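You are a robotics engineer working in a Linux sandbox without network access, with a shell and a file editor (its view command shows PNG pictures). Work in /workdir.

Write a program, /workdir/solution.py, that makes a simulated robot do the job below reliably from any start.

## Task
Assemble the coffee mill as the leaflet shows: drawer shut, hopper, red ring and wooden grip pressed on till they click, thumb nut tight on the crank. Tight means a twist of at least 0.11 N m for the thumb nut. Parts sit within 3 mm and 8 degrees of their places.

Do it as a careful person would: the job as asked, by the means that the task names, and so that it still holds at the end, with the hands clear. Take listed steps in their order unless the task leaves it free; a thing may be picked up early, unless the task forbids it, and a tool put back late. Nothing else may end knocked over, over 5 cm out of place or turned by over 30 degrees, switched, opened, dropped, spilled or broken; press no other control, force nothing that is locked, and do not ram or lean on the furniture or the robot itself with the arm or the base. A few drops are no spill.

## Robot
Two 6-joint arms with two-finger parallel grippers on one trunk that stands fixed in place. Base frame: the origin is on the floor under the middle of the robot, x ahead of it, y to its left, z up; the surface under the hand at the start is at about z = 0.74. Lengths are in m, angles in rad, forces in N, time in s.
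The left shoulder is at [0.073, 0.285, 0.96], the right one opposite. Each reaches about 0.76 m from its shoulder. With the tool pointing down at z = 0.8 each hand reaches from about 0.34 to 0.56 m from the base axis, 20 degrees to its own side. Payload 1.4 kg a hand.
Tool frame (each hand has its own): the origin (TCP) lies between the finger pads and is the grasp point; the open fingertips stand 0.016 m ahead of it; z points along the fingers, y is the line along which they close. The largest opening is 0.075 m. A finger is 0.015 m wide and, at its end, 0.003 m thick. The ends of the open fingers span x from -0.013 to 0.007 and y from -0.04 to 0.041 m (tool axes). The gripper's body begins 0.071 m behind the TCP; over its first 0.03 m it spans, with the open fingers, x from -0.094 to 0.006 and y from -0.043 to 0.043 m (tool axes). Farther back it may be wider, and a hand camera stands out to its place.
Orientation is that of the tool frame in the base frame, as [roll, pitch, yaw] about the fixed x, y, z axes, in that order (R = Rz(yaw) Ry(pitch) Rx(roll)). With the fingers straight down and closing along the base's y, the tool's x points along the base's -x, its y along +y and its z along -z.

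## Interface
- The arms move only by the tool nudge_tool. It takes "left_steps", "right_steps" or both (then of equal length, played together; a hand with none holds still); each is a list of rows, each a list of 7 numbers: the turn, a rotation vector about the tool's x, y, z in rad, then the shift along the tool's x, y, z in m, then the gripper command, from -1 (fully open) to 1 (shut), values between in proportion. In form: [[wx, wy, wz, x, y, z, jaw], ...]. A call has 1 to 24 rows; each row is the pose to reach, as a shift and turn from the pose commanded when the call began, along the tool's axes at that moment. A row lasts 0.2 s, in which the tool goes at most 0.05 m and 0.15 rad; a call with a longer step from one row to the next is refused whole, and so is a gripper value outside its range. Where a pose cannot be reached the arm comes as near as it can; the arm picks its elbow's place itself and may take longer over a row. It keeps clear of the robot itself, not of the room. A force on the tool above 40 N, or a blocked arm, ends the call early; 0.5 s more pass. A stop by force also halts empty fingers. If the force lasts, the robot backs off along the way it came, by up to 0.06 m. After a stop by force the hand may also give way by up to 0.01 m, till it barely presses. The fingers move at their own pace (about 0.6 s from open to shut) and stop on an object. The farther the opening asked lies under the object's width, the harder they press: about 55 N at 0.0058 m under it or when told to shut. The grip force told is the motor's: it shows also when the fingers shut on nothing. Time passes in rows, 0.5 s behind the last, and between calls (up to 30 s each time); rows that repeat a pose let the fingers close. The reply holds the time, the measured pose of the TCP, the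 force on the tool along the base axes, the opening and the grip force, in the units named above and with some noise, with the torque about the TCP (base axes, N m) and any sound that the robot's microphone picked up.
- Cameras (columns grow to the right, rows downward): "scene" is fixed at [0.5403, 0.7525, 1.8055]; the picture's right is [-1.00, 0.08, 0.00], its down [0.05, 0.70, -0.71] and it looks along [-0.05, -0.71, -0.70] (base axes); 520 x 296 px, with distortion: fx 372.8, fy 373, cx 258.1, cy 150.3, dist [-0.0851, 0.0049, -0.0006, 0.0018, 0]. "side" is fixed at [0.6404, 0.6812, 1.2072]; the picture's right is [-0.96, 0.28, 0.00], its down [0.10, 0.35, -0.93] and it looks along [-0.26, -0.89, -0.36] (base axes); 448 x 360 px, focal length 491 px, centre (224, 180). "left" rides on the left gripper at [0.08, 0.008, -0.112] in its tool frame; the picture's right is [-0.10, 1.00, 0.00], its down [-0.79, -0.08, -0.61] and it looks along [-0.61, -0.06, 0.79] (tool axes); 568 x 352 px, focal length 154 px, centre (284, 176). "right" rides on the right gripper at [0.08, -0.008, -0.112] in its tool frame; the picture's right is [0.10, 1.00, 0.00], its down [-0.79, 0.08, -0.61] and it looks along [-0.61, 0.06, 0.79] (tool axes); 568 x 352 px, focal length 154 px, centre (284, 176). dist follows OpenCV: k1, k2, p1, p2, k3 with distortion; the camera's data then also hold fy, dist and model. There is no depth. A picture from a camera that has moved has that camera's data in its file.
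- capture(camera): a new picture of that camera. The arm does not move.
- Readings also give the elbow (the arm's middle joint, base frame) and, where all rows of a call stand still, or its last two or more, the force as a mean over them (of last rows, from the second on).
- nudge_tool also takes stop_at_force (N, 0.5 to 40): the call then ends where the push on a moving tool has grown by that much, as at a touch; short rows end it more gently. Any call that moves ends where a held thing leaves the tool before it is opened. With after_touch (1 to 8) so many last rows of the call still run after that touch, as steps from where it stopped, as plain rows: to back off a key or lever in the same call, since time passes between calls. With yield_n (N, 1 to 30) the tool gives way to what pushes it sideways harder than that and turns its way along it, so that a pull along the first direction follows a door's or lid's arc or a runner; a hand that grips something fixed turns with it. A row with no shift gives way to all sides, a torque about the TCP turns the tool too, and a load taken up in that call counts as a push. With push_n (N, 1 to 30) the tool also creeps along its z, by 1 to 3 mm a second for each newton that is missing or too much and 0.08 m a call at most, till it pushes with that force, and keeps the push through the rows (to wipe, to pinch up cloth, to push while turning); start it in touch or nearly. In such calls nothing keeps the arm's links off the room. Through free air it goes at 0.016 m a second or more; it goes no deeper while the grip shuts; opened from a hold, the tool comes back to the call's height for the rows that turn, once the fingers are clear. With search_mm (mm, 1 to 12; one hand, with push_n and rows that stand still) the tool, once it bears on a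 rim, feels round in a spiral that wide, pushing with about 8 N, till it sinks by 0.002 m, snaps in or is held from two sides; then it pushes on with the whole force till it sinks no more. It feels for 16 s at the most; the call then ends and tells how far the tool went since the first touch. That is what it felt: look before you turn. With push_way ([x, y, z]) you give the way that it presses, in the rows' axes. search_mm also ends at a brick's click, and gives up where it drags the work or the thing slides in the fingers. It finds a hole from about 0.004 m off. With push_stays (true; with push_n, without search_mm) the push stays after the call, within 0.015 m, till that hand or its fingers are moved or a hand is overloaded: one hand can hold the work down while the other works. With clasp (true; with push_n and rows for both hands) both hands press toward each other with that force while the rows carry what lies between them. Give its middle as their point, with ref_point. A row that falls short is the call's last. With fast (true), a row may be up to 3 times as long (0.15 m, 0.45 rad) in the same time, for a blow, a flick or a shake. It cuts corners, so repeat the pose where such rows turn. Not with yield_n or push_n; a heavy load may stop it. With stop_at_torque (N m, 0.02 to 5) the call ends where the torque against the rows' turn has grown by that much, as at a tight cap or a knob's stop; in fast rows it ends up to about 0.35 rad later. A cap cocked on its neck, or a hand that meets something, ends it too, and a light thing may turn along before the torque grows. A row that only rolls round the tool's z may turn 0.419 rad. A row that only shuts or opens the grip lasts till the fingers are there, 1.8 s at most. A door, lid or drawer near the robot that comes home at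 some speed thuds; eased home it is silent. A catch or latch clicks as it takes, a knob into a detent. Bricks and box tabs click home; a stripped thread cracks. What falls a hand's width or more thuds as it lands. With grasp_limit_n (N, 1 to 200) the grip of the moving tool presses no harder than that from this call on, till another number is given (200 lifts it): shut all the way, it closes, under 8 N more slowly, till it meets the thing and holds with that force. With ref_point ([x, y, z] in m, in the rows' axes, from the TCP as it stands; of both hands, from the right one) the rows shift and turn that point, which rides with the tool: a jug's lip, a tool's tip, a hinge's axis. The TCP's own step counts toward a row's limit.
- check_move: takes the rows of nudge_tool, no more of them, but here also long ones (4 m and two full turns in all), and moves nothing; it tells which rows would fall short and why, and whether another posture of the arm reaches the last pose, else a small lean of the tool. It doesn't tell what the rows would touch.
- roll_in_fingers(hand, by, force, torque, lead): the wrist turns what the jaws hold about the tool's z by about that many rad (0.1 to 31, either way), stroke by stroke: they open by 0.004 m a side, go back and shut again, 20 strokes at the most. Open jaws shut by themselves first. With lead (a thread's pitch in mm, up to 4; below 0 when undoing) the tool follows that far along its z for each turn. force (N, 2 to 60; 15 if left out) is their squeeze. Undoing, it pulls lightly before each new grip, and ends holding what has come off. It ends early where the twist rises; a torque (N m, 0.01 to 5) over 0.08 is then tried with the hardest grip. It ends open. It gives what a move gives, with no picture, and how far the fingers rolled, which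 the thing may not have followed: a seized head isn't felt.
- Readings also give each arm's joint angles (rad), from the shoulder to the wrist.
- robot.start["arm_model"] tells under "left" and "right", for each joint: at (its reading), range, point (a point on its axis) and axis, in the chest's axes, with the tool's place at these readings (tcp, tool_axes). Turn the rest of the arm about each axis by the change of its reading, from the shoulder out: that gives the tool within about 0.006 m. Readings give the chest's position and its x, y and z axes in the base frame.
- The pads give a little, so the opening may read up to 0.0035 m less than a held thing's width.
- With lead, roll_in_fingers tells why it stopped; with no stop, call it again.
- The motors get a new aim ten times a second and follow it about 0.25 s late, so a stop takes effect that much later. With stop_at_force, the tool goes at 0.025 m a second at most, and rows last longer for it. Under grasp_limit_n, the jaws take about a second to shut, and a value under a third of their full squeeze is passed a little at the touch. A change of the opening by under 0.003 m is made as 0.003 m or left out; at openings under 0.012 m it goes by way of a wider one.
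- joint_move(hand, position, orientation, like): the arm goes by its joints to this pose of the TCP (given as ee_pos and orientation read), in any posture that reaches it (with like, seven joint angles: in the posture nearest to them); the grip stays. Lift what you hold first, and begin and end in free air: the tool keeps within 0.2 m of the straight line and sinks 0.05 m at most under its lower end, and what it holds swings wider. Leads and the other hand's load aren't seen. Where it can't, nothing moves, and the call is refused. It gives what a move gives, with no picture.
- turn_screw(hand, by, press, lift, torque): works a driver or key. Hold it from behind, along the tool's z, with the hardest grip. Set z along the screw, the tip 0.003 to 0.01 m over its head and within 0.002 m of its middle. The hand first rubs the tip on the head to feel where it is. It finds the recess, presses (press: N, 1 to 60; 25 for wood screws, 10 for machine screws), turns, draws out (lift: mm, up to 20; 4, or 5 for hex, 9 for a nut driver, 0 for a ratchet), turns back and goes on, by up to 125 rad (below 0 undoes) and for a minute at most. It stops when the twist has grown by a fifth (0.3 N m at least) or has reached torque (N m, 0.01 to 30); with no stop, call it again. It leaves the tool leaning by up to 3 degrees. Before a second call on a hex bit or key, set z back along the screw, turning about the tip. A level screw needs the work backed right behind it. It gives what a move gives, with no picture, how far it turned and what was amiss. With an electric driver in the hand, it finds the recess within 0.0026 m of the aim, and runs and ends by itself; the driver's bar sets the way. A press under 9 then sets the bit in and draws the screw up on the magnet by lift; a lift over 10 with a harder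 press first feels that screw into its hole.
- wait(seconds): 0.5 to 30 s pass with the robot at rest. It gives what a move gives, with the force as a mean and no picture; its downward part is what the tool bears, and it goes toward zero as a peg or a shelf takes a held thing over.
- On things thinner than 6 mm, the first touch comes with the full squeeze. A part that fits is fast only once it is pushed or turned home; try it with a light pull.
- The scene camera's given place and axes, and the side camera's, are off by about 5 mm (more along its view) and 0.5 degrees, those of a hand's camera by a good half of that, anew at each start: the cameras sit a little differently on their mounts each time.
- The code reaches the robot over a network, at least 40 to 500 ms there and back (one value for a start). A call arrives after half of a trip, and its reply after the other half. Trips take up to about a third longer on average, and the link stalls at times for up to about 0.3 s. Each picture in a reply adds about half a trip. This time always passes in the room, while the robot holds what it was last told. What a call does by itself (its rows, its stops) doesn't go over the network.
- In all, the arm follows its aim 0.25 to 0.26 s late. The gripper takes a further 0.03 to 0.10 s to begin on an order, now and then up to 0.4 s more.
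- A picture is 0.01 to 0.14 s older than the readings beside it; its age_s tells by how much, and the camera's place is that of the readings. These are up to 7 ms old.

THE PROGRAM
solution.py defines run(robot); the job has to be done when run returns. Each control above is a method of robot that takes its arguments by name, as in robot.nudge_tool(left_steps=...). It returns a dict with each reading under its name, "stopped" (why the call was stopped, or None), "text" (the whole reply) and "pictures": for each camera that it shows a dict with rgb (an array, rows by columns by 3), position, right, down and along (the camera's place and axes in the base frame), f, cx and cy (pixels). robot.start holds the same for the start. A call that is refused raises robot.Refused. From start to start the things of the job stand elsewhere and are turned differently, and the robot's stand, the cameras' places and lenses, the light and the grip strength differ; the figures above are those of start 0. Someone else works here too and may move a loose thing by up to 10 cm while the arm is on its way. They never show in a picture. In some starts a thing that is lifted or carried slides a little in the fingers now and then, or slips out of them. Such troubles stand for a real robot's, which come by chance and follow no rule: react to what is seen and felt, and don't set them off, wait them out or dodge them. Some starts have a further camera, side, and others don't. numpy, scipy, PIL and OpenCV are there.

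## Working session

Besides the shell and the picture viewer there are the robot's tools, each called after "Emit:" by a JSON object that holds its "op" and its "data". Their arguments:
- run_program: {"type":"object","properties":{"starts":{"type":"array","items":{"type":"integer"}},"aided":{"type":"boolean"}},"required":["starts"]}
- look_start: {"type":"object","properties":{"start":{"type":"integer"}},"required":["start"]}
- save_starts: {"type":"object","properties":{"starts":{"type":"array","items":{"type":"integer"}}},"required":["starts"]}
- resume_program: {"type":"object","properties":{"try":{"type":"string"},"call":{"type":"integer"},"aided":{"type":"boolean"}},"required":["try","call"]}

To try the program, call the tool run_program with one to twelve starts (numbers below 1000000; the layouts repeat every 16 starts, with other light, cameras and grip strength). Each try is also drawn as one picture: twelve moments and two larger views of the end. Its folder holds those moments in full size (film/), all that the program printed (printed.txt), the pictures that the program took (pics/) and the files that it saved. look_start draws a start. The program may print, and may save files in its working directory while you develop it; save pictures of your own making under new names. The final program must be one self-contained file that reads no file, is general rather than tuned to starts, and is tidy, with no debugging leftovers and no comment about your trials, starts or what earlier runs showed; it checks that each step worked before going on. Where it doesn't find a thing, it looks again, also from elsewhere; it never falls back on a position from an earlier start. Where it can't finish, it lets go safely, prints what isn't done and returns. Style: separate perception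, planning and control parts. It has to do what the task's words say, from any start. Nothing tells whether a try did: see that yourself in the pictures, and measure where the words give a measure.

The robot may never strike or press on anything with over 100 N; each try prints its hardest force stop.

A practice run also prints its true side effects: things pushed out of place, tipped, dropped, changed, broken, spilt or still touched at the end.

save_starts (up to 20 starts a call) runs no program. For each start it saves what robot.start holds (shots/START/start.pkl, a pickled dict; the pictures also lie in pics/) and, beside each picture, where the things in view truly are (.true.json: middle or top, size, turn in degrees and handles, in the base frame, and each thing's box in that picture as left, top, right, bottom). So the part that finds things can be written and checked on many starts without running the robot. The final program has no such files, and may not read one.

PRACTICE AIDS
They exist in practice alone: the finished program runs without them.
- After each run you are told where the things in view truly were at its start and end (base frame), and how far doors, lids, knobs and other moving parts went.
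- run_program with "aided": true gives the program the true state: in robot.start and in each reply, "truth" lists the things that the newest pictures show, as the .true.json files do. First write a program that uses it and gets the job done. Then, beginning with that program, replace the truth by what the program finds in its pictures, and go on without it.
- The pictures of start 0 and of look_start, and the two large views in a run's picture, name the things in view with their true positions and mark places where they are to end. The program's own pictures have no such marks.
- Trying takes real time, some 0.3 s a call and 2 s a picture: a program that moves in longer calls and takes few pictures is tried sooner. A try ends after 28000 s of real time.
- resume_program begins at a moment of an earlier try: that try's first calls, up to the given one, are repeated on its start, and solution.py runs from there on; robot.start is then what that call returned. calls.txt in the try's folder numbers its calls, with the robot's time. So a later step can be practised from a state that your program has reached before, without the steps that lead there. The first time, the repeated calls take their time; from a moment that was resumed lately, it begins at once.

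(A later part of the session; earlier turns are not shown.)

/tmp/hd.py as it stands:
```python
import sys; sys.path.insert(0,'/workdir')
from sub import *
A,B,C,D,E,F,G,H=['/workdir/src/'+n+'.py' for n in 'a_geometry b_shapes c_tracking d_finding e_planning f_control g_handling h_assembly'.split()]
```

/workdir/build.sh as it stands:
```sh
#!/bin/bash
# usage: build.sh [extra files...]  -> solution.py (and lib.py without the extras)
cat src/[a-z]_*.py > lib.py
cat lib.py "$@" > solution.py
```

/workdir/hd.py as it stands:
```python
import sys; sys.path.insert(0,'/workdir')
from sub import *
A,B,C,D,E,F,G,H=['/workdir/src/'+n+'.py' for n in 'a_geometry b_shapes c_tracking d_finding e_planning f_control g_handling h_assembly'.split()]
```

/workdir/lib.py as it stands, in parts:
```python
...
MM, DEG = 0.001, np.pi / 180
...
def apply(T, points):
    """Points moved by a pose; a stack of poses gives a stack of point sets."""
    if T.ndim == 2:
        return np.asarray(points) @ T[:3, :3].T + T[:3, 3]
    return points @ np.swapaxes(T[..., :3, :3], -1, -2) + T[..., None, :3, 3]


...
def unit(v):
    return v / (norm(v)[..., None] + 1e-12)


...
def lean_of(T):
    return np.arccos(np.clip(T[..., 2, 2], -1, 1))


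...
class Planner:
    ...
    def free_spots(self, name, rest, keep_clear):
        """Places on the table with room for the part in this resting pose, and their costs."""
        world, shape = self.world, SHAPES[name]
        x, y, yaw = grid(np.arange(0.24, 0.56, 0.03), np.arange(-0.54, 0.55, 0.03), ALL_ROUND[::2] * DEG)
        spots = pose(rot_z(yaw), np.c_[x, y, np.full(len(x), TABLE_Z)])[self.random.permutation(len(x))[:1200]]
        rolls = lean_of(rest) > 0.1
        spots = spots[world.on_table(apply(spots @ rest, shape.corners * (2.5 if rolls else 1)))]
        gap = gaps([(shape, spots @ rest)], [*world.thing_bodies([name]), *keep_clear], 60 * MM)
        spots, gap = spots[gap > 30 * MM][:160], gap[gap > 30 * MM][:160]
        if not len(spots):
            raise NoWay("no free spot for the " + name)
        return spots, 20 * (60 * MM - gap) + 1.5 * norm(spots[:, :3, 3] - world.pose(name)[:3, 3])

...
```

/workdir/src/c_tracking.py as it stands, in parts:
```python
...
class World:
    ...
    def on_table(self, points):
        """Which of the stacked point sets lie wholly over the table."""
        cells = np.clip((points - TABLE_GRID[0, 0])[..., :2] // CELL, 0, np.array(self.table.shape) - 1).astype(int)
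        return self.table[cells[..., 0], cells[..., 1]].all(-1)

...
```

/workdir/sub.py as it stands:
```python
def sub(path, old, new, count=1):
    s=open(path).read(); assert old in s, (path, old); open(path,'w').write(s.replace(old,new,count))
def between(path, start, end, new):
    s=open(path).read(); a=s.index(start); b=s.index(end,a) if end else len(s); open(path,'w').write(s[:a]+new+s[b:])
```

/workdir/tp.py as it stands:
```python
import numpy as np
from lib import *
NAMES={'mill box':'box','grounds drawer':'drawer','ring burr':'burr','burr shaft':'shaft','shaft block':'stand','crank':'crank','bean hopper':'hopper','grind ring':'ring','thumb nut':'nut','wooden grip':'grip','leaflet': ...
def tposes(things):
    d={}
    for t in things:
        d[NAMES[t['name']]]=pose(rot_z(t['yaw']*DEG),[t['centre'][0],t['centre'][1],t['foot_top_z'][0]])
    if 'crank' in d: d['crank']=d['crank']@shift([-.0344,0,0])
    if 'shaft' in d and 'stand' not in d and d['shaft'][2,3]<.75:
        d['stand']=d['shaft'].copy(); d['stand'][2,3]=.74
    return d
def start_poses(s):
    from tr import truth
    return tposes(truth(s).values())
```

View /workdir/v/a.png

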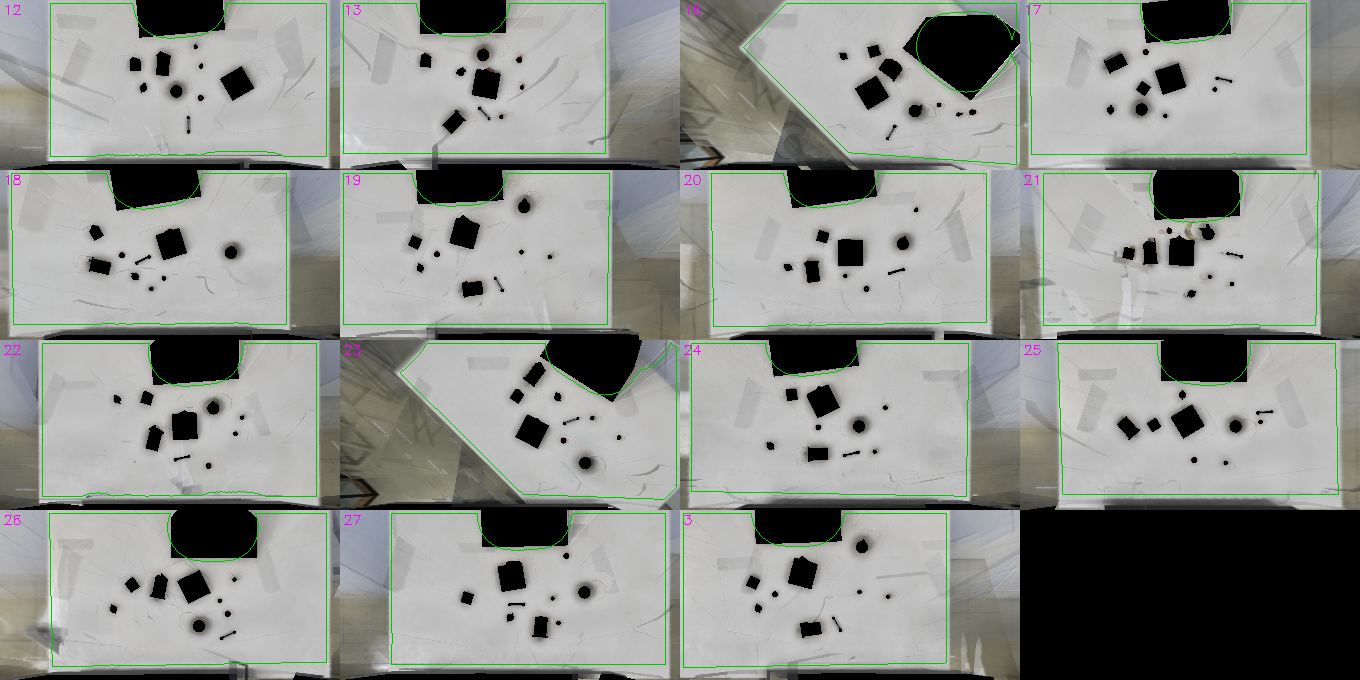

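```bash
cd /workdir && python3 - <<'E'
from hd import *
sub(E,'''        rolls = lean_of(rest) > 0.1
        spots = spots[world.on_table(apply(spots @ rest, shape.corners * (2.5 if rolls else 1)))]
''','''        margin = (80 if lean_of(rest) > 0.1 else 30) * MM
        spots = spots[world.on_table(apply(spots @ rest, shape.corners + margin * unit(shape.corners - shape.middle)))]
''')
E
cat src/h_assembly.py
```

```text
# ======================================================================================
# Assembly
# ======================================================================================

# Where a part ends on its base (mm), the turns (degrees) in which it fits, the heights above
# its seat (mm) at which it is brought into line, and whether it is pressed on till it clicks.
Seat = namedtuple("Seat", "base point turns stops clicks")
SEATS = {
    "burr": Seat("box", (0, 0, 84.4), ALONG_X, (17,), False),
    "shaft": Seat("box", (0, 0, 58), ALL_ROUND[::2], (54, 32), False),
    "hopper": Seat("box", (0, 0, 84.4), ALONG_X, (108, 60), True),
    "ring": Seat("shaft", (0, 0, 88), ALL_ROUND, (42,), True),
    "crank": Seat("shaft", (0, 0, 101.5), ALONG_X + ALONG_Y, (27,), False),
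    "nut": Seat("shaft", (0, 0, 111.5), ALL_ROUND, (16.5,), False),
    "grip": Seat("crank", (CRANK_LENGTH, 0, 10.1), ALL_ROUND, (19,), True),
}
DRAWER_HOME, DRAWER_KNOB = np.array([0, -20.5, 9.8]) * MM, np.array([0, -65, 30]) * MM
THREAD_START, THREAD_PITCH, STROKE = 5.5 * MM, 0.8 * MM, 210 * DEG
TIGHT, FREE_RUNNING, WRIST_FRICTION, SLIP_LEVER = 0.11, 0.1, 0.08, 6.9 * MM
GRIP_AND_CRANK = 46.5 * MM


class Wrench:
    """Work on the shaft: one hand turns it from above, the other holds the crank back and feels the twist."""

    def __init__(self, handler):
        self.handler, self.world, self.planner = handler, handler.world, handler.planner
        if "nut" in self.world.group("box"):
            self.find_crank()
        hub = self.hub()
        for hand in HANDS[::-1]:
            self.backstop = self.planner.backstop(OTHER[hand], hub + 7 * MM * UP)
            if self.backstop is not None and self.planner.reaches_over(hand, hub + 55 * MM * UP):
                break
        else:
            raise NoWay("the nut's place is out of reach")
        self.arm, self.other = handler.arms[hand], handler.arms[OTHER[hand]]
        self.first = bearing(hand, hub) + STROKE / 2
        self.heading, self.height = self.first, 0.0
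        self.unloaded = None

    def hub(self):
        return apply(self.world.pose("shaft"), np.array(SEATS["crank"].point) * MM)

    def axis(self, height):
        """The point of the shaft's axis that far above the nut's seat."""
        return apply(self.world.pose("shaft"), np.array(SEATS["nut"].point) * MM) + height * UP

    def tools(self, headings):
        return pose(tool_axes(headings, 0.0), self.axis(self.height + 19 * MM))

    def come_to(self, arm, opening, target, before):
        """Brings a hand to a pose at the mill, with a look from the pose before it."""
        self.handler.travel(arm, arm.joints_for(before), opening)
        arm.settle(before, 2 * MM, 1)
        on_box = inv(self.world.pose("box")) @ target
        self.handler.look(*HANDS)
        target = self.world.pose("box") @ on_box
        arm.slide(target, 5 * MM)
        if arm.settle(target, MM, 1) > 6 * MM:
            raise Setback("something is in the %s hand's way" % arm.hand)
        arm.settle(target, MM, 3)
        return target

    def block(self):
        self.come_to(self.other, 4 * MM, self.backstop, raised(self.backstop, LIFT))
        self.unloaded = self.other.tool[:3, 3]

    def come_to_nut(self):
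        self.heading = self.first
        self.come_to(self.arm, 44 * MM, self.tools(self.first), raised(self.tools(self.first), LIFT))

    def twist(self):
        """The clockwise twist (N m) that the turning wrist reads."""
        return self.world.readings[self.arm.hand + "_wrist_torque"][2]

    def give(self):
        """The clockwise twist (N m) that it takes for the crank to push the soft arm aside as far as it has."""
        way = np.cross(unit((self.unloaded - self.axis(0)) * [1, 1, 0]), UP)
        return (self.other.tool[:3, 3] - self.unloaded) @ way / self.other.compliance(way) * CRANK_LENGTH * MM

    def turn_to(self, heading, force=0.0):
        arm, fast = self.arm, abs(heading - self.heading) > 3
        headings = np.linspace(self.heading, heading, int(abs(heading - self.heading) / (0.31 if fast else 0.1)) + 3)
        self.heading = heading
        arm.play([arm.aim, *arm.leading_aims(self.tools(headings[1:]), -force * UP)], fast)

    def regrip(self, tolerance=1.2 * MM):
        self.arm.set_jaw(36 * MM)
        self.turn_to(self.first)
        self.arm.settle(self.tools(self.first), tolerance, 2)

    def run_down(self):
        """Long strokes with fingers that slip when the nut is snug."""
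        stiff_strokes = 0
        for stroke in range(20):
            self.arm.set_jaw(0, 8 if stroke < 2 else 16)
            self.turn_to(self.first - STROKE, 1.5 if stroke == 0 else 0)
            stiff_strokes = stiff_strokes + 1 if self.twist() > FREE_RUNNING else stiff_strokes / 2
            self.height = max(self.height - THREAD_PITCH * STROKE / (2 * np.pi), 0)
            self.regrip(2.5 * MM)
            if stroke > 1 and stiff_strokes > 1.2:
                return
        raise Setback("the nut doesn't come to a seat")

    def tighten(self):
        """Short turns with the full grip, till the twist rises sharply or stays at what the fingers can hold."""
        self.arm.open_to(0)
        near_slipping = 0.9 * SLIP_LEVER * min(self.world.readings[self.arm.hand + "_grip_force"], 58)
        twists, peaks = [], [self.give()] * 2
        for _ in range(70):
            if self.heading < self.first - STROKE + 7 * DEG:
                self.regrip()
                self.arm.open_to(0)
            self.turn_to(self.heading - 6 * DEG)
            twists.append(self.twist())
            peaks.append(max(self.give(), peaks[-1]))
            hard = np.greater(twists, near_slipping)
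            at_stop = hard[-1] and (peaks[-1] > peaks[-3] + 0.035 or hard.sum() > 5)
            if at_stop or len(twists) > 7 and max(twists[-7:]) < FREE_RUNNING:
                break
        self.turn_to(self.heading + 6 * DEG)
        self.arm.open_to(44 * MM)
        if sorted(twists[-7:])[-2:][0] < TIGHT + WRIST_FRICTION:
            raise Setback("the nut doesn't get tight")

    def find_crank(self):
        """The crank's direction, wherever it has been turned to."""
        world, lookout = self.world, self.handler.lookout
        world.forget("crank")
        world.loosen("box", spread(3, 0, 0, 2))
        try:
            views = self.handler.look(*HANDS)
        finally:
            world.put("crank", shift(self.hub()), np.ones(6), world.things["box"])
        place = lookout.finder.best_turn("crank", views, np.arange(0, 360, 5) * DEG, UP)
        world.put("crank", place, spread(0.5, 0.5, 1, 4), world.things["box"])
        if world.follow(views).get("crank", 0) < WELL_SEEN:
            raise Setback("the crank can't be made out")
        return yaw_of(world.pose("crank"))

    def pinch(self):
        """Squeezes the wooden grip and the crank's end together, so that nothing levers on the shaft."""
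        middle = apply(self.world.pose("crank"), [CRANK_LENGTH * MM, 0, GRIP_AND_CRANK / 2])
        target = self.planner.pinch(self.other.hand, middle)
        self.come_to(self.other, FULL_OPENING, target, target @ BACK_OFF)
        self.other.set_jaw(0, 40)
        self.other.play([self.other.aim] * 8)
        if abs(self.other.opening - GRIP_AND_CRANK) > 6 * MM:
            raise Setback("the fingers didn't get the wooden grip")

    def point_crank(self):
        """Turns shaft and crank clockwise by the nut, till the crank points as in the leaflet."""
        self.handler.park(self.other)
        self.come_to_nut()
        for _ in range(7):
            turn = (self.find_crank() - yaw_of(self.world.pose("box")) + 2.5 * DEG) % (2 * np.pi) - 2.5 * DEG
            if turn < 2.5 * DEG:
                return self.arm.slide(raised(self.arm.tool, LIFT))
            self.regrip()
            self.arm.set_jaw(0, 16)
            self.turn_to(self.first - min(turn if turn < 20 * DEG else turn - 6 * DEG, 170 * DEG))
            self.arm.open_to(44 * MM)
        raise Setback("the crank doesn't point the right way")


class Assembly:
    """The steps of the leaflet. Each checks its result, and can be begun again after a setback."""

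    def __init__(self, handler):
        self.handler, self.world, self.planner = handler, handler.world, handler.planner
        self.site = self.wrench = None
        self.grip_clicked = False

    def steps(self):
        """What is to be done, the part that it needs, and how."""
        fits = [("fit the " + name, name, functools.partial(self.fit, name)) for name in ("burr", "shaft", "hopper", "ring", "crank")]
        return [("stand the box ready", "box", self.stand_box), ("shut the drawer", "drawer", self.fit_drawer), *fits,
                ("tighten the nut", "nut", self.fit_nut), ("put the grip on", "grip", self.fit_grip),
                ("press the grip home", "box", self.press_grip), ("point the crank", "box", lambda: self.wrench.point_crank())]

    def stand_box(self):
        """Stands the box where both hands reach over it."""
        for _ in range(8):
            if self.site is not None and norm(difference(self.world.pose("box"), self.site) * [1, 1, 1, 0, 0, 0.1]) < 0.025:
                return
            plan, in_way = self.planner.site()
            if in_way and not self.world.holder("box"):
                name = self.handler.held.name if self.handler.held else in_way[0]
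                self.handler.move(name, self.planner.stopover(name, None, [(room, plan.goal) for room in rooms_against(name)]))
            else:
                if self.handler.held and not self.world.holder("box"):
                    self.handler.put_away()
                self.handler.move("box", plan)
                self.site = plan.goal
        raise Setback("no room for the box")

    def offset(self, name, base, point):
        """Where a part is from a point of its base, along the base's axes."""
        return (inv(self.world.pose(base)) @ self.world.pose(name))[:3, 3] - point

    def fit_drawer(self):
        if "drawer" not in self.world.group("box"):
            self.stand_box()
            self.start_drawer()
        self.shut_drawer()

    def start_drawer(self):
        handler, world = self.handler, self.world

        def place(out, above=0.0):
            nose_down = rot_x(-0.015 if out > 85 * MM else 0)
            return world.pose("box") @ pose(nose_down, DRAWER_HOME + [0, -out, above])

        handler.fetch("drawer", (world.pose("box") @ DRAWER_MOUTH)[None], LIFT)
        arm = handler.held.arm
        handler.carry(place(114 * MM, 15 * MM))
        handler.align(lambda: place(109 * MM, 6 * MM), 3 * MM)
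        handler.align(lambda: place(98.5 * MM, 5 * MM), MM)
        arm.slide(handler.tool_for(place(95.5 * MM, -MM)), 2 * MM)
        force, swing = world.pose("box")[:3, 1] - UP, np.array([2 * MM, 0, 0, 0, 0.03, 0.01])
        if handler.insert(place, 46 * MM, force, swing, (0, 59 * MM, 0)) > 55 * MM:
            arm.slide(handler.tool_for(place(112 * MM, 2 * MM)), 3 * MM)
            raise Setback("the drawer sticks")
        arm.bear(0)
        handler.release(world.pose("drawer"), spread(1.5, 3, 3, 2), "box")

    def shut_drawer(self):
        handler, world = self.handler, self.world
        hand, R = self.planner.poke(world.pose("box"), apply(world.pose("box"), DRAWER_HOME + DRAWER_KNOB))
        arm = handler.arms[hand]

        def at_knob(out, above=0.0):
            return pose(R, apply(world.pose("box"), DRAWER_HOME + DRAWER_KNOB + [0, -out, above]))

        handler.park(handler.arms[OTHER[hand]])
        arm.open_to(0)
        for force in (4, 7, 10):
            before = 14 * MM - self.offset("drawer", "box", DRAWER_HOME)[1]
            handler.travel(arm, arm.joints_for(at_knob(before, 45 * MM)))
            arm.slide(at_knob(before))
            arm.settle(at_knob(before), 1.5 * MM)
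            arm.slide(at_knob(8 * MM), 4 * MM)
            arm.slide(at_knob(0), MM)
            arm.push(arm.joints_for(at_knob(0)), force * world.pose("box")[:3, 1])
            pushed = world.pose("box") @ shift((inv(world.pose("box")) @ arm.tool)[1, 3] * np.eye(3)[1])
            arm.slide(at_knob(25 * MM, 5 * MM))
            arm.slide(at_knob(25 * MM, 50 * MM))
            world.loosen("box", spread(1.5, 0, 0, 1))
            world.put("drawer", pushed @ shift([0, -DRAWER_KNOB[1], DRAWER_HOME[2]]), spread(1.5, 0.5, 0.5, 0.5),
                      world.things["box"])
            handler.look(*HANDS)
            if self.offset("drawer", "box", DRAWER_HOME)[1] > -1.5 * MM:
                return
        raise Setback("the drawer isn't shut")

    def seat_poses(self, name):
        seat = SEATS[name]
        return pose(rot_z(np.array(seat.turns) * DEG), np.array(seat.point) * MM)

    def fit(self, name):
        if name not in self.world.group("box"):
            self.put_on(name)
        self.check_seated(name)

    def put_on(self, name):
        handler, world, seat = self.handler, self.world, SEATS[name]
        mill, stops = world.group("box"), np.array(seat.stops) * MM
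        if name == "burr":
            self.stand_box()
        choices = self.seat_poses(name)
        home = choices[handler.fetch(name, world.pose(seat.base) @ choices, stops[0] + 14 * MM, mill)]
        arm = handler.held.arm

        def place(height):
            T = world.pose(seat.base) @ raised(home, height)
            if name == "hopper" and height > 20 * MM:
                T[:2, 3] = apply(world.pose("shaft"), [0, 0, 0.12])[:2]
            return T

        handler.carry(place(stops[0] + 14 * MM))
        meeting = apply(place(stops[-1]), [0, 0, 30 * MM if name in ("hopper", "shaft") else 0])
        handler.watch(meeting, [name, *mill], [place(height) for height in (0, 0.05, 0.1)])
        for height in stops[:-1]:
            handler.align(functools.partial(place, height), 2 * MM, OTHER[arm.hand])
            arm.slide(handler.tool_for(place(stops[-1] + 2 * MM)), 5 * MM)
        handler.align(functools.partial(place, stops[-1]), 0.6 * MM, OTHER[arm.hand])
        if name == "grip" and handler.lookout.matches.get("crank", 0) < WELL_SEEN:
            raise Setback("the crank has turned away")
        arm.heard = ""
        swing = np.array([2.5 * MM, 2.5 * MM, 0, 0, 0, 0.18 if name == "crank" else 0.025])
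        left = handler.insert(place, (1.5 if seat.clicks else 0.5) * MM, -1.5 * UP, swing)
        if left > (5 if seat.clicks else 2.5) * MM or seat.clicks and name != "grip" and not arm.press_home():
            arm.slide(handler.tool_for(place(stops[0])), 4 * MM)
            raise Setback("the %s doesn't go home" % name)
        arm.bear(0)
        self.grip_clicked = name == "grip" and "snap" in arm.heard
        turned = difference(world.pose(name), place(0)) * [0, 0, 0, 0, 0, 1]
        sigma = spread(0.5, 0.7, 5 if name == "crank" else 0.7, 2)
        handler.release(twisted(place(0), turned), sigma, "crank" if name == "grip" else "box", 50 * MM)

    def check_seated(self, name):
        self.world.loosen("box", spread(0.5, 0, 0, 0.3))
        self.handler.look(*HANDS)
        if self.handler.lookout.matches.get(name, 1) < 0.3:
            self.handler.write_off(name)
            raise Setback("the %s isn't on its seat" % name)

    def fit_nut(self):
        handler, world = self.handler, self.world
        self.wrench = wrench = Wrench(handler)
        if "nut" in world.group("box"):
            handler.park(wrench.arm)
            wrench.block()
            wrench.height = np.clip((world.pose("nut")[:3, 3] - wrench.axis(0))[2], 0, THREAD_START)
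            wrench.come_to_nut()
        else:
            self.start_nut()
        wrench.run_down()
        wrench.tighten()
        world.put("nut", shift(wrench.axis(0)), spread(0.4, 1.5, 0.5, 1), world.things["box"])
        wrench.find_crank()
        if self.offset("nut", "shaft", np.array(SEATS["nut"].point) * MM)[2] > 2.5 * MM:
            raise Setback("the nut isn't down")
        for arm in (wrench.arm, wrench.other):
            arm.slide(raised(arm.tool, LIFT))

    def start_nut(self):
        handler, world, wrench = self.handler, self.world, self.wrench
        handler.fetch("nut", world.pose("shaft") @ self.seat_poses("nut"), 28 * MM, world.group("box"), [wrench.arm.hand])

        def place(height):
            T = shift(wrench.axis(height))
            return T @ pose(rot_z(wrench.first + np.pi - yaw_of(handler.tool_for(T))))

        handler.park(wrench.arm)
        wrench.block()
        handler.carry(place(28 * MM))
        handler.align(functools.partial(place, SEATS["nut"].stops[0] * MM), 0.6 * MM, wrench.other.hand)
        swing = np.array([1.5 * MM, 1.5 * MM, 0, 0, 0, 0])
        if handler.insert(place, THREAD_START + 0.5 * MM, -UP, swing) > THREAD_START + 2.5 * MM:
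            raise Setback("the nut doesn't go over the shaft's end")
        world.put("nut", world.pose("nut"), spread(0.3, 3, 0.3, 1), world.things["box"])
        handler.held, wrench.arm.load, wrench.height = None, 0.0, THREAD_START

    def fit_grip(self):
        if self.handler.lookout.matches.get("crank", 1) < WELL_SEEN:
            self.wrench.find_crank()
        if "grip" not in self.world.group("box"):
            self.world.loosen("crank", spread(0, 0, 0, 5))
            self.put_on("grip")
        self.world.loosen("crank", spread(0, 0, 0, 3))
        self.check_seated("grip")

    def press_grip(self):
        wrench, holder = self.wrench, self.wrench.other
        self.handler.park(wrench.arm)
        holder.heard = ""
        try:
            wrench.pinch()
        finally:
            self.grip_clicked |= "snap" in holder.heard
        if not self.grip_clicked:
            raise Setback("the grip hasn't clicked")
        holder.open_to(FULL_OPENING)
        holder.slide(holder.tool @ BACK_OFF)


ATTEMPTS = 8


def attempt(handler, task, part, step, troubles):
    """Tries one step till it has worked; tells whether it has."""
    for count in range(ATTEMPTS):
        try:
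            if count:
                handler.recover()
            handler.find_missing()
            if not handler.world.known >= {part, "box"}:
                raise Setback("not found: " + ", ".join(handler.world.missing()))
            step()
            return True
        except troubles as trouble:
            print("Setback in trying to %s: %s" % (task, trouble))
    return False


def let_go(handler, troubles):
    """Sets down what is held and takes the hands away."""
    for count in range(3):
        with contextlib.suppress(*troubles):
            if count or handler.held:
                handler.recover()
            if handler.held:
                handler.put_away()
            for arm in handler.arms.values():
                handler.park(arm)
            return


def run(robot):
    troubles = (Setback, robot.Refused)
    handler = Handler(robot)
    to_do = Assembly(handler).steps()
    handler.take_stock()
    while to_do and attempt(handler, *to_do[0], troubles):
        del to_do[0]
    let_go(handler, troubles)
    print("Not done: " + ", ".join(task for task, _, _ in to_do) if to_do else "The mill is assembled.")
```

```bash
cd /workdir && cat src/f_control.py exp/dbg.py; cat s.sh
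```

```text
# ======================================================================================
# Control
# ======================================================================================

STIFFNESS = np.array([80.0, 80, 80, 10, 10, 10])
FRICTION_LAG = np.array([0.005, 0.015, 0.008, 0.009, 0.007, 0.006])
SHAKE = FRICTION_LAG * [1, 1, -1, -1, -1, 1]
ROW_SHIFT, ROW_TURN, ROWS_PER_CALL = 0.048, 0.145, 24
GENTLE_SQUEEZE, FULL_SQUEEZE = 15, 200


class Arm:
    """Drives one arm by joint vectors. The joints are springs with dry friction."""

    def __init__(self, robot, world, hand, arms):
        self.robot, self.world, self.hand, self.arms = robot, world, hand, arms
        self.aim = self.q
        self.droop = np.zeros(6)
        self.jaw, self.squeeze, self.load = -1.0, FULL_SQUEEZE, 0.0
        self.heard = ""

    @property
    def q(self):
        return self.world.links[self.hand].q

    @property
    def tool(self):
        return self.world.tool(self.hand)

    @property
    def opening(self):
        return self.world.opening[self.hand]

    def joints_for(self, T):
        return self.world.joints_for(self.hand, T)

    def rows_between(self, start, end, pace):
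        step = difference(forward(self.hand, end), forward(self.hand, start))
        if norm(step[:3]) < pace * ROW_SHIFT and norm(step[3:]) < pace * ROW_TURN:
            return [end]
        return self.rows_between(start, (start + end) / 2, pace) + self.rows_between((start + end) / 2, end, pace)

    def play(self, aims, fast=False):
        """Commands these joint vectors, one to a row."""
        aims = [self.aim, *within_limits(np.array(aims), 0.06)]
        aims = [q for pair in zip(aims, aims[1:]) for q in self.rows_between(*pair, 3 if fast else 1)]
        for batch in batches(aims, ROWS_PER_CALL):
            steps = inv(forward(self.hand, self.aim)) @ forward(self.hand, batch)
            rows = np.c_[rot_log(steps[:, :3, :3]), steps[:, :3, 3], np.full(len(batch), self.jaw)].round(9)
            reply = self.robot.nudge_tool(**{self.hand + "_steps": rows.tolist()}, fast=fast, grasp_limit_n=self.squeeze)
            self.world.take_readings(reply)
            self.heard += reply["text"]
            self.aim = batch[-1]
            if reply["stopped"]:
                for arm in self.arms.values():
                    arm.aim = arm.q
                raise Setback(reply["stopped"])
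            if "out of reach" in reply["text"]:
                self.world.take_readings(self.robot.wait(seconds=1.5))
                self.aim = self.aims_for(self.q)
                raise Setback("the %s arm fell short" % self.hand)

    def set_jaw(self, width, squeeze=FULL_SQUEEZE):
        self.jaw, self.squeeze = 1 - 2 * min(width / FULL_OPENING, 1), squeeze

    def open_to(self, width, squeeze=FULL_SQUEEZE):
        self.set_jaw(width, squeeze)
        self.play([self.aim] * 2)

    def strain(self, q, force):
        """How far the aims have to lie beyond the joints for the tool to push with this force."""
        work = forward(self.hand, q[..., None, :] + 1e-6 * np.eye(7, 6, -1))[..., :3, 3] @ force
        return (work[..., 1:] - work[..., :1]) * 1e6 / STIFFNESS

    def aims_for(self, q):
        return q + self.droop + self.strain(q, self.load * UP)

    def follow(self, waypoints, step):
        ends = [self.q, *waypoints]
        self.play(self.aims_for(np.vstack([joint_line(self.hand, a, b, step) for a, b in zip(ends, ends[1:])] + ends[-1:])))

    def leading_aims(self, tools, force=0 * UP):
        """Aims that take the tool through these poses: each is ahead of its joint by the lag of friction."""
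        q, leads = self.joints_for(np.array(tools)), [0]
        for step in np.diff(np.vstack([self.q, q]), axis=0):
            leads.append(np.clip(leads[-1] + 2 * step, -0.8 * FRICTION_LAG, 0.8 * FRICTION_LAG))
        return self.aims_for(q) + leads[1:] + self.strain(q, force)

    def slide(self, T, step=8 * MM, force=0 * UP):
        """Moves the tool along a straight line."""
        way = difference(T, self.tool)
        parts = np.linspace(0, 1, int(max(norm(way[:3]), 0.1 * norm(way[3:])) / step) + 2)[1:]
        self.play(self.leading_aims([twisted(self.tool, part * way) for part in parts], force))

    def push(self, q, force):
        """Builds up a force on what the tool touches with the joints at q."""
        self.play(np.linspace(self.aim, self.aims_for(q) + self.strain(q, force), 5)[1:])

    def press_home(self):
        """Presses down, harder and harder, till it clicks; tells whether it did."""
        q, height = self.q, self.tool[2, 3]
        for force in range(4, 37, 4):
            if "snap" not in self.heard and self.tool[2, 3] > height - 9 * MM:
                self.push(q, -force * UP)
        self.push(q, -2 * UP)
        return "snap" in self.heard

    def bear(self, load):
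        """Takes up a weight, or gives it over, without moving."""
        self.load = load
        self.push(self.q, 0 * UP)

    def settle(self, T, tolerance, tries=4):
        """Shakes the joints out of their friction till the tool rests at T; tells how far off it is."""
        q = self.joints_for(T)
        for _ in range(tries):
            if self.miss(T) < tolerance:
                break
            fading = np.r_[np.linspace(1.6, 0.5, 14) * (-1) ** np.arange(14), 0]
            self.play(self.aims_for(q) + fading[:, None] * SHAKE)
            self.droop = np.clip(self.droop + 0.6 * (q - self.q), -0.03, 0.03)
        return self.miss(T)

    def compliance(self, way):
        """How far the tool gives way in this direction for each newton."""
        return way @ (jacobian(self.hand, self.q) @ self.strain(self.q, way))[:3]

    def miss(self, T):
        return norm(difference(T, self.tool) * [1, 1, 0.7, 0.05, 0.05, 0.05])



# ---------------------------------------------------------------- development shim
import pickle, builtins, time, traceback, copy
np.set_printoptions(precision=1, suppress=True, linewidth=200)
NAMES={'mill box':'box','grounds drawer':'drawer','ring burr':'burr','burr shaft':'shaft','shaft block':'stand','crank':'crank','bean hopper':'hopper','grind ring':'ring','thumb nut':'nut','wooden grip':'grip','leaflet':'leaflet'}
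PER={'stand':90,'hopper':180,'burr':180,'ring':1,'nut':1,'grip':1,'shaft':90}
_out=[]
def say(*a):
    if not _out: _out.append(open('out.txt','w'))
    builtins.print('%3d'%len(Spy.log),*a,file=_out[0],flush=True)
def print(*a): say('PRINT',*a)
def extra_text(r):
    return ' / '.join(l for l in r['text'].split('\n') if not l.startswith(('time','left_','right_','chest','taken','left joints allow','right joints allow')))
class Abort(BaseException): pass
class Spy:
    t0=None; limit=1300
    log=[]; truth={}; world=None; handler=None
    def __init__(s,robot):
        Spy.t0=time.time()
        try:
            import signal
            def stop(*a): raise Abort('alarm')
            signal.signal(signal.SIGALRM,stop); signal.alarm(4800)
        except Exception as e: say('no alarm',e)
        s.robot=robot; s.start=robot.start; s.Refused=robot.Refused; s.note(robot.start)
    def note(s,r):
        for t in r.get('truth') or []: Spy.truth[NAMES.get(t['name'],t['name'])]=t
    def __getattr__(s,name):
        def call(**k):
            if len(Spy.log)>Spy.limit or time.time()-Spy.t0>4500: raise Abort('budget')
            r=getattr(s.robot,name)(**k); s.note(r)
            e={a:b for a,b in r.items() if a!='pictures'}
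            e['pictures']={c:{**p,'rgb':cv2.imencode('.png',p['rgb'])[1]} for c,p in (r.get('pictures') or {}).items()}
            Spy.log.append(dict(call=name,args=k,reply=e,world=snapshot() if name=='capture' else None))
            if extra_text(r): say('   >>',extra_text(r)[:300])
            return r
        return call
    def dump(s):
        say('wall %.0f cpu %.0f'%(time.time()-Spy.t0,time.process_time()))
        w=Spy.world
        pickle.dump(dict(start=dict(s.start),log=Spy.log,table=np.packbits(w.table),fix=[b.pose for b in w.fixtures],marks=MARKS),open('log.pkl','wb'))
MARKS={}
def snapshot():
    w=Spy.world
    return None if w is None else dict(frames=[(None if f.parent is None else w.frames.index(f.parent),f.value) for f in w.frames],cov=w.cov.copy(),known=set(w.known),q={h:w.links[h].q for h in HANDS},opening=dict(w.opening))
def versus(name):
    world=Spy.world
    if name not in Spy.truth: return name
    t=Spy.truth[name]; T=world.pose(name); c=apply(T,SHAPES[name].middle)
    return '%s e-t %s yaw %.0f tilt %.0f/%s foot %.0f'%(name,(c-t['centre'])*1e3,wrap(yaw_of(T)-t['yaw']*DEG,PER.get(name,360)*DEG)/DEG,lean_of(T)/DEG,t['tilt'],(t['foot_top_z'][0]-TABLE_Z)*1e3)
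def describe(name,p):
    T=p.goal@p.grasp.tool
    return f"{name} {p.hand} cost {p.cost:.1f} tilt {np.degrees(np.arctan2(-T[2,0],-T[2,2])):.0f} width {p.grasp.width*1e3:.0f} from {Spy.world.pose(name)[:2,3]*1e3} goal {p.goal[:3,3]*1e3} yaw {np.degrees(yaw_of(p.goal)):.0f}"
def hook(cls,method,before=None,after=None):
    f=getattr(cls,method)
    def g(s,*a,**k):
        if before: before(s,*a)
        r=f(s,*a,**k)
        if after: after(s,r,*a)
        return r
    setattr(cls,method,g)
def tru():
    t=Spy.truth
    if 'nut' not in t or 'shaft' not in t: return ''
    return 'nutz %.0f c %.0f s-c %.0f n-s %.0f tilt %s box %s %s'%(t['nut']['foot_top_z'][0]*1e3-740,t['crank']['yaw'],wrap(t['shaft']['yaw']-t['crank']['yaw'],90),wrap(t['nut']['yaw']-t['shaft']['yaw'],360),t['crank']['tilt'],t['box']['centre'][:2],t['box']['yaw'])
def verdict():
    t=Spy.truth
    if len(t)<9: return ''
    b=t['box']; R=rot_z(b['yaw']*DEG); o=[]
    for n in ('drawer','burr','shaft','hopper','ring','crank','nut','grip'):
        p=(np.array(t[n]['centre'])-b['centre'])@R*1e3
        o.append('%s %.0f,%.0f,%.0f/%.0f/%s'%(n[:2],p[0],p[1],t[n]['foot_top_z'][0]*1e3-740,wrap(t[n]['yaw']-b['yaw'],PER.get(n,360)),t[n]['tilt']))
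    return ' '.join(o)
def _init(s,r,*a): Spy.world=s.world; Spy.handler=s
hook(Handler,'__init__',after=_init)
def _look(s,r,*c):
    bad=' '.join('%s %.2f'%(k,v) for k,v in s.matches.items() if v<.55)
    if bad: say('  look',*c,bad)
hook(Lookout,'look',after=_look)
hook(Lookout,'try_find',after=lambda s,r,n,v,f: say('  find','%.2f col %.2f'%(r,f.score),len(v),versus(n)) if f.score and (len(Spy.log)>45 or r<.7) else None)
_sc=[]
hook(Finder,'outline_scores',after=lambda s,r,n,v,p: len(p)==1 and _sc.append('%d:%d'%(round(lean_of(p[0])/DEG),r[0])))
hook(Lookout,'reconsider',before=lambda *a: _sc.clear(),after=lambda s,r,n,v: say('  flip [%s]'%' '.join(_sc),versus(n)))
hook(Lookout,'take_stock',after=lambda s,r,v: say('STOCK missing',s.world.missing(),len(s.world.fixtures),'box yaw',versus('box')))
hook(Handler,'pick',before=lambda s,n,p: say('PICK',describe(n,p)),after=lambda s,r,n,p: say('  lifted w %.1f'%(s.held.arm.opening*1e3),versus(n)))
hook(Handler,'align',after=lambda s,r,target,*a: say('  aligned',difference(s.world.pose(s.held.name),target())[:3]*1e3,versus(s.held.name),versus('box')[:26]))
hook(Handler,'insert',after=lambda s,r,*a: say('  inserted left %.1f'%(r*1e3),versus(s.held.name)))
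hook(Assembly,'check_seated',after=lambda s,r,n: say('SEATED',versus(n),'match %.2f'%s.handler.lookout.matches.get(n,-1),s.offset(n,'box',0)*1e3))
hook(Assembly,'shut_drawer',after=lambda s,r: say('SHUT',versus('drawer'),s.offset('drawer','box',DRAWER_HOME)*1e3))
hook(Wrench,'twist',after=lambda s,r: say('    twist %.3f Mz %.2f'%(s.give(),r),tru()))
hook(Wrench,'find_crank',after=lambda s,r: say('    crank %.1f'%(r/DEG),tru()))
for m in ('run_down','tighten','pinch','point_crank'): hook(Wrench,m,after=lambda s,r,*a,m=m: say(' ',m,s.arm.hand,'w %.1f'%(s.other.opening*1e3),tru()))
_attempt=attempt
def attempt(handler,name,*a):
    MARKS[name]=dict(snapshot(),call=len(Spy.log),arms={h:(a.aim,a.droop,a.jaw) for h,a in handler.arms.items()})
    if name==STOP_AT: raise Abort('stop at')
    return _attempt(handler,name,*a)
STOP_AT=None
_run=run
def run(robot):
    spy=Spy(robot)
    try: _run(spy)
    except BaseException: say(traceback.format_exc())
    say('VERDICT',verdict()); spy.dump()
#!/bin/bash
for d in runs/$1; do echo "== $d"; grep "PRINT\|>>\|VERDICT\|run_down\|tighten [lr]\|pinch\|centre_sq\|point_crank\|wall\|Error\|DROPPED\|RAKE\|raked${2:+\\|$2}" $d/out.txt | grep -v 'heard: snap\|>> stopped' | sed 's/  */ /g; s/PRINT //; s/Setback in trying to/!!/; s/box \[.*//; s/; the commanded.*//' | uniq -f1 | cut -c1-${W:-200}; done
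```

```bash
cd /workdir && grep -n "margin = (80" src/e_planning.py && ./build.sh exp/dbg.py && cat dryall.sh && (time timeout 550 python3 dry.py 3 | tail -3; tail -3 v/dry3.txt)
```

```text
194:        margin = (80 if lean_of(rest) > 0.1 else 30) * MM
#!/bin/bash
export OMP_NUM_THREADS=1
L=${@:-$(seq 0 15)}
echo $L | tr ' ' '\n' | xargs -P2 -I{} timeout 250 python3 dry.py {}
for n in $L; do echo "$n: $(grep 'PICK' v/dry$n.txt | awk '{printf "%s-%s%s ", substr($3,1,2), substr($4,1,1), $6}') $(grep 'PICK box' v/dry$n.txt | sed 's/.*goal//') $(tail -1 v/dry$n.txt | cut -c1-12)"; grep "Setback\|Error\|Not done" v/dry$n.txt | cut -c5-120 | uniq -c; done

224 VERDICT 
224 cpu 38.581144095
real	0m38.052s
user	0m37.445s
sys	0m1.282s
```

```bash
cd /workdir && grep "PICK\|PRINT\|Error" v/dry3.txt | cut -c1-150 | uniq -f1 | head -30
```

```text
 12 PICK box left cost 0.7 tilt 30 width 55 from [625. 231.] goal [300. -50. 740.] yaw 30
 25 PICK drawer left cost 1.2 tilt 12 width 12 from [351. 198.] goal [299.7 149.9 740. ] yaw 120
 38 PICK drawer right cost 0.9 tilt 30 width 12 from [299.7 149.9] goal [ 367.5 -166.9  751. ] yaw 30
 67 PICK burr left cost 0.2 tilt 12 width 38 from [456. 451.] goal [300.  -50.  824.4] yaw 30
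 85 PICK shaft left cost 0.4 tilt 24 width 8 from [583. 477.] goal [300. -50. 798.] yaw -180
106 PICK hopper right cost 8.2 tilt 0 width 4 from [759. -63.] goal [ 480. -330.  740.] yaw -30
121 PICK hopper right cost 0.0 tilt 12 width 17 from [ 480. -330.] goal [300.  -50.  824.4] yaw 30
144 PICK ring left cost 0.0 tilt 12 width 29 from [525. 369.] goal [300. -50. 886.] yaw -75
164 PICK crank left cost 0.9 tilt -18 width 11 from [347.2  42.8] goal [355.6 180.  740. ] yaw 0
179 PICK crank left cost 0.1 tilt 12 width 11 from [355.5 180. ] goal [300.  -50.  899.5] yaw -90
194 PICK nut right cost 0.8 tilt 18 width 23 from [537. -51.] goal [ 420. -180.  740.] yaw -150
208 PICK nut right cost 0.4 tilt 0 width 23 from [ 420. -180.] goal [300.  -50.  909.5] yaw -165
TypeError: '>' not supported between instances of 'tuple' and 'float'
```

```bash
cd /workdir; tail -12 v/dry3.txt | cut -c1-170; grep -n "twist\|tighten\|run_down" dry.py
```

```text
  File "/workdir/solution.py", line 2538, in fit_nut
    wrench.run_down()
    ~~~~~~~~~~~~~~~^^
  File "/workdir/solution.py", line 2687, in g
    r=f(s,*a,**k)
  File "/workdir/solution.py", line 2318, in run_down
    stiff_strokes = stiff_strokes + 1 if self.twist() > FREE_RUNNING else stiff_strokes / 2
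                                         ^^^^^^^^^^^^^^^^^^^^^^^^^^^
TypeError: '>' not supported between instances of 'tuple' and 'float'

224 VERDICT 
224 cpu 38.581144095
28:S.Wrench.twist=lambda s:(1,1)
```

```bash
cd /workdir && sed -i 's/S.Wrench.twist=lambda s:(1,1)/S.Wrench.twist=lambda s:1/' dry.py && timeout 300 python3 dry.py 3 >/dev/null; tail -3 v/dry3.txt | cut -c1-150
```

```text
273 PRINT The mill is assembled.
273 VERDICT 
273 cpu 39.413319121
```

Emit:
{"op": "run_program", "data": {"starts": [1,11,14,15,3,8], "aided": true}}

```text
start 1: the program ran to its end; ended at 283 s after 113 calls; force stops 0; side effects: none; picture: runs/026_start1/film.png
truly, at the start (base frame, m): mill box middle [0.549, 0.094, 0.788], turned 108.0 degrees; grounds drawer middle [0.624, 0.373, 0.762], turned -154.0 degrees; ring burr middle [0.397, 0.391, 0.75], turned -4.0 degrees; burr shaft middle [0.503, 0.229, 0.807], turned -124.0 degrees; crank middle [0.545, -0.169, 0.752], turned -102.0 degrees; bean hopper middle [0.399, 0.238, 0.77], turned -175.0 degrees; grind ring middle [0.682, 0.218, 0.747], turned -58.0 degrees; thumb nut middle [0.497, -0.124, 0.749], turned 78.0 degrees; wooden grip middle [0.367, 0.121, 0.758], turned 4.0 degrees; shaft block middle [0.503, 0.229, 0.751], turned -124.0 degrees
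truly, at the end (base frame, m): mill box middle [0.304, 0.004, 0.788], turned 30.0 degrees; grounds drawer middle [0.304, -0.267, 0.762], turned 90.0 degrees; ring burr middle [0.397, 0.391, 0.75], turned -4.0 degrees; burr shaft middle [0.503, 0.229, 0.807], turned -124.0 degrees; crank middle [0.545, -0.169, 0.752], turned -102.0 degrees; bean hopper middle [0.399, 0.238, 0.77], turned -175.0 degrees; grind ring middle [0.682, 0.218, 0.747], turned -58.0 degrees; thumb nut middle [0.497, -0.124, 0.749], turned 78.0 degrees; wooden grip middle [0.367, 0.121, 0.758], turned 4.0 degrees; shaft block middle [0.503, 0.229, 0.751], turned -124.0 degrees

start 11: the program ran to its end; ended at 666 s after 261 calls; force stops 0; side effects: none; picture: runs/026_start11/film.png
truly, at the start (base frame, m): mill box middle [0.611, -0.013, 0.788], turned -170.0 degrees; grounds drawer middle [0.356, -0.156, 0.762], turned -95.0 degrees; ring burr middle [0.412, -0.005, 0.75], turned -34.0 degrees; burr shaft middle [0.508, 0.209, 0.807], turned -106.0 degrees; crank middle [0.477, -0.037, 0.752], turned 90.0 degrees; bean hopper middle [0.538, -0.374, 0.77], turned 108.0 degrees; grind ring middle [0.719, -0.283, 0.747], turned 69.0 degrees; thumb nut middle [0.386, -0.245, 0.749], turned 68.0 degrees; wooden grip middle [0.507, -0.215, 0.758], turned -133.0 degrees; shaft block middle [0.508, 0.209, 0.751], turned -106.0 degrees
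truly, at the end (base frame, m): mill box middle [0.302, -0.005, 0.788], turned 164.0 degrees; grounds drawer middle [0.307, 0.015, 0.772], turned 164.0 degrees; ring burr middle [0.332, 0.175, 0.75], turned -21.0 degrees; burr shaft middle [0.508, 0.209, 0.807], turned -106.0 degrees; crank middle [0.477, -0.037, 0.752], turned 90.0 degrees; bean hopper middle [0.538, -0.374, 0.77], turned 108.0 degrees; grind ring middle [0.719, -0.283, 0.747], turned 69.0 degrees; thumb nut middle [0.386, -0.245, 0.749], turned 68.0 degrees; wooden grip middle [0.507, -0.215, 0.758], turned -133.0 degrees; shaft block middle [0.508, 0.209, 0.751], turned -106.0 degrees

start 14: the program ran to its end; ended at 1227 s after 584 calls; force stops 0; side effects: none; picture: runs/026_start14/film.png
truly, at the start (base frame, m): mill box middle [0.596, -0.013, 0.788], turned -180.0 degrees; grounds drawer middle [0.491, 0.134, 0.762], turned 5.0 degrees; ring burr middle [0.401, 0.303, 0.75], turned 146.0 degrees; burr shaft middle [0.62, 0.284, 0.807], turned -125.0 degrees; crank middle [0.475, -0.27, 0.752], turned -152.0 degrees; bean hopper middle [0.601, -0.246, 0.77], turned -24.0 degrees; grind ring middle [0.371, 0.029, 0.747], turned -140.0 degrees; thumb nut middle [0.362, -0.15, 0.749], turned 11.0 degrees; wooden grip middle [0.45, 0.035, 0.758], turned -107.0 degrees
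truly, at the end (base frame, m): mill box middle [0.304, -0.007, 0.788], turned 149.0 degrees; grounds drawer middle [0.314, 0.011, 0.772], turned 149.0 degrees; ring burr middle [0.304, -0.008, 0.834], turned 148.0 degrees; burr shaft middle [0.303, -0.007, 0.86], turned 47.0 degrees; crank middle [0.274, 0.01, 0.912], turned 150.0 degrees; bean hopper middle [0.304, -0.007, 0.855], turned -31.0 degrees; grind ring middle [0.303, -0.007, 0.893], turned 93.0 degrees; thumb nut middle [0.303, -0.007, 0.919], turned 36.0 degrees; wooden grip middle [0.243, 0.028, 0.928], turned 73.0 degrees; shaft block middle [0.617, 0.284, 0.751], turned -125.0 degrees

start 15: the program ran to its end; ended at 1364 s after 580 calls; force stops 0; side effects: none; picture: runs/026_start15/film.png
truly, at the start (base frame, m): mill box middle [0.603, -0.235, 0.788], turned -147.0 degrees; grounds drawer middle [0.463, -0.074, 0.762], turned -53.0 degrees; ring burr middle [0.688, -0.012, 0.75], turned -86.0 degrees; burr shaft middle [0.745, -0.158, 0.807], turned -166.0 degrees; crank middle [0.447, -0.521, 0.752], turned 153.0 degrees; bean hopper middle [0.431, -0.291, 0.77], turned -158.0 degrees; grind ring middle [0.351, -0.154, 0.747], turned -19.0 degrees; thumb nut middle [0.388, -0.393, 0.749], turned -16.0 degrees; wooden grip middle [0.563, -0.357, 0.758], turned 13.0 degrees
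truly, at the end (base frame, m): mill box middle [0.301, -0.023, 0.788], turned 165.0 degrees; grounds drawer middle [0.307, -0.003, 0.772], turned 165.0 degrees; ring burr middle [0.301, -0.023, 0.834], turned -16.0 degrees; burr shaft middle [0.301, -0.023, 0.86], turned 148.0 degrees; crank middle [0.267, -0.014, 0.912], turned 165.0 degrees; bean hopper middle [0.301, -0.023, 0.855], turned 165.0 degrees; grind ring middle [0.3, -0.023, 0.893], turned -53.0 degrees; thumb nut middle [0.3, -0.023, 0.92], turned -13.0 degrees; wooden grip middle [0.232, -0.005, 0.927], turned 163.0 degrees

start 3: the program ran to its end; ended at 1347 s after 600 calls; force stops 0; side effects: none; picture: runs/026_start3/film.png
truly, at the start (base frame, m): mill box middle [0.625, 0.231, 0.788], turned 75.0 degrees; grounds drawer middle [0.351, 0.198, 0.762], turned -172.0 degrees; ring burr middle [0.456, 0.451, 0.75], turned 19.0 degrees; burr shaft middle [0.583, 0.477, 0.807], turned -115.0 degrees; crank middle [0.377, 0.06, 0.752], turned 30.0 degrees; bean hopper middle [0.759, -0.063, 0.77], turned 65.0 degrees; grind ring middle [0.525, 0.369, 0.747], turned -7.0 degrees; thumb nut middle [0.537, -0.051, 0.749], turned -166.0 degrees; wooden grip middle [0.513, -0.191, 0.758], turned -34.0 degrees
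truly, at the end (base frame, m): mill box middle [0.302, -0.054, 0.788], turned 45.0 degrees; grounds drawer middle [0.317, -0.069, 0.772], turned 45.0 degrees; ring burr middle [0.303, -0.055, 0.834], turned -135.0 degrees; burr shaft middle [0.302, -0.054, 0.86], turned -153.0 degrees; crank middle [0.327, -0.029, 0.912], turned 45.0 degrees; bean hopper middle [0.302, -0.054, 0.855], turned -135.0 degrees; grind ring middle [0.303, -0.054, 0.893], turned -41.0 degrees; thumb nut middle [0.303, -0.054, 0.92], turned -31.0 degrees; wooden grip middle [0.352, -0.004, 0.927], turned -35.0 degrees; shaft block middle [0.581, 0.476, 0.751], turned -114.0 degrees

start 8: the program ran to its end; ended at 1332 s after 524 calls; force stops 0; side effects: none; picture: runs/026_start8/film.png
truly, at the start (base frame, m): mill box middle [0.637, 0.136, 0.788], turned 117.0 degrees; grounds drawer middle [0.378, 0.17, 0.762], turned -179.0 degrees; ring burr middle [0.417, 0.397, 0.75], turned -132.0 degrees; burr shaft middle [0.67, 0.292, 0.807], turned -82.0 degrees; crank middle [0.379, -0.004, 0.752], turned 103.0 degrees; bean hopper middle [0.515, -0.042, 0.77], turned -45.0 degrees; grind ring middle [0.509, 0.159, 0.747], turned 137.0 degrees; thumb nut middle [0.609, -0.173, 0.749], turned -37.0 degrees; wooden grip middle [0.391, -0.12, 0.758], turned 161.0 degrees; shaft block middle [0.67, 0.292, 0.751], turned -82.0 degrees
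truly, at the end (base frame, m): mill box middle [0.305, 0.0, 0.788], turned 119.0 degrees; grounds drawer middle [0.323, 0.01, 0.772], turned 119.0 degrees; ring burr middle [0.306, 0.0, 0.834], turned 119.0 degrees; burr shaft middle [0.305, 0.0, 0.86], turned -82.0 degrees; crank middle [0.288, 0.03, 0.912], turned 119.0 degrees; bean hopper middle [0.305, 0.0, 0.855], turned -61.0 degrees; grind ring middle [0.305, 0.0, 0.893], turned 176.0 degrees; thumb nut middle [0.304, 0.001, 0.919], turned -99.0 degrees; wooden grip middle [0.27, 0.062, 0.928], turned -141.0 degrees; shaft block middle [0.663, 0.291, 0.751], turned -82.0 degrees
```

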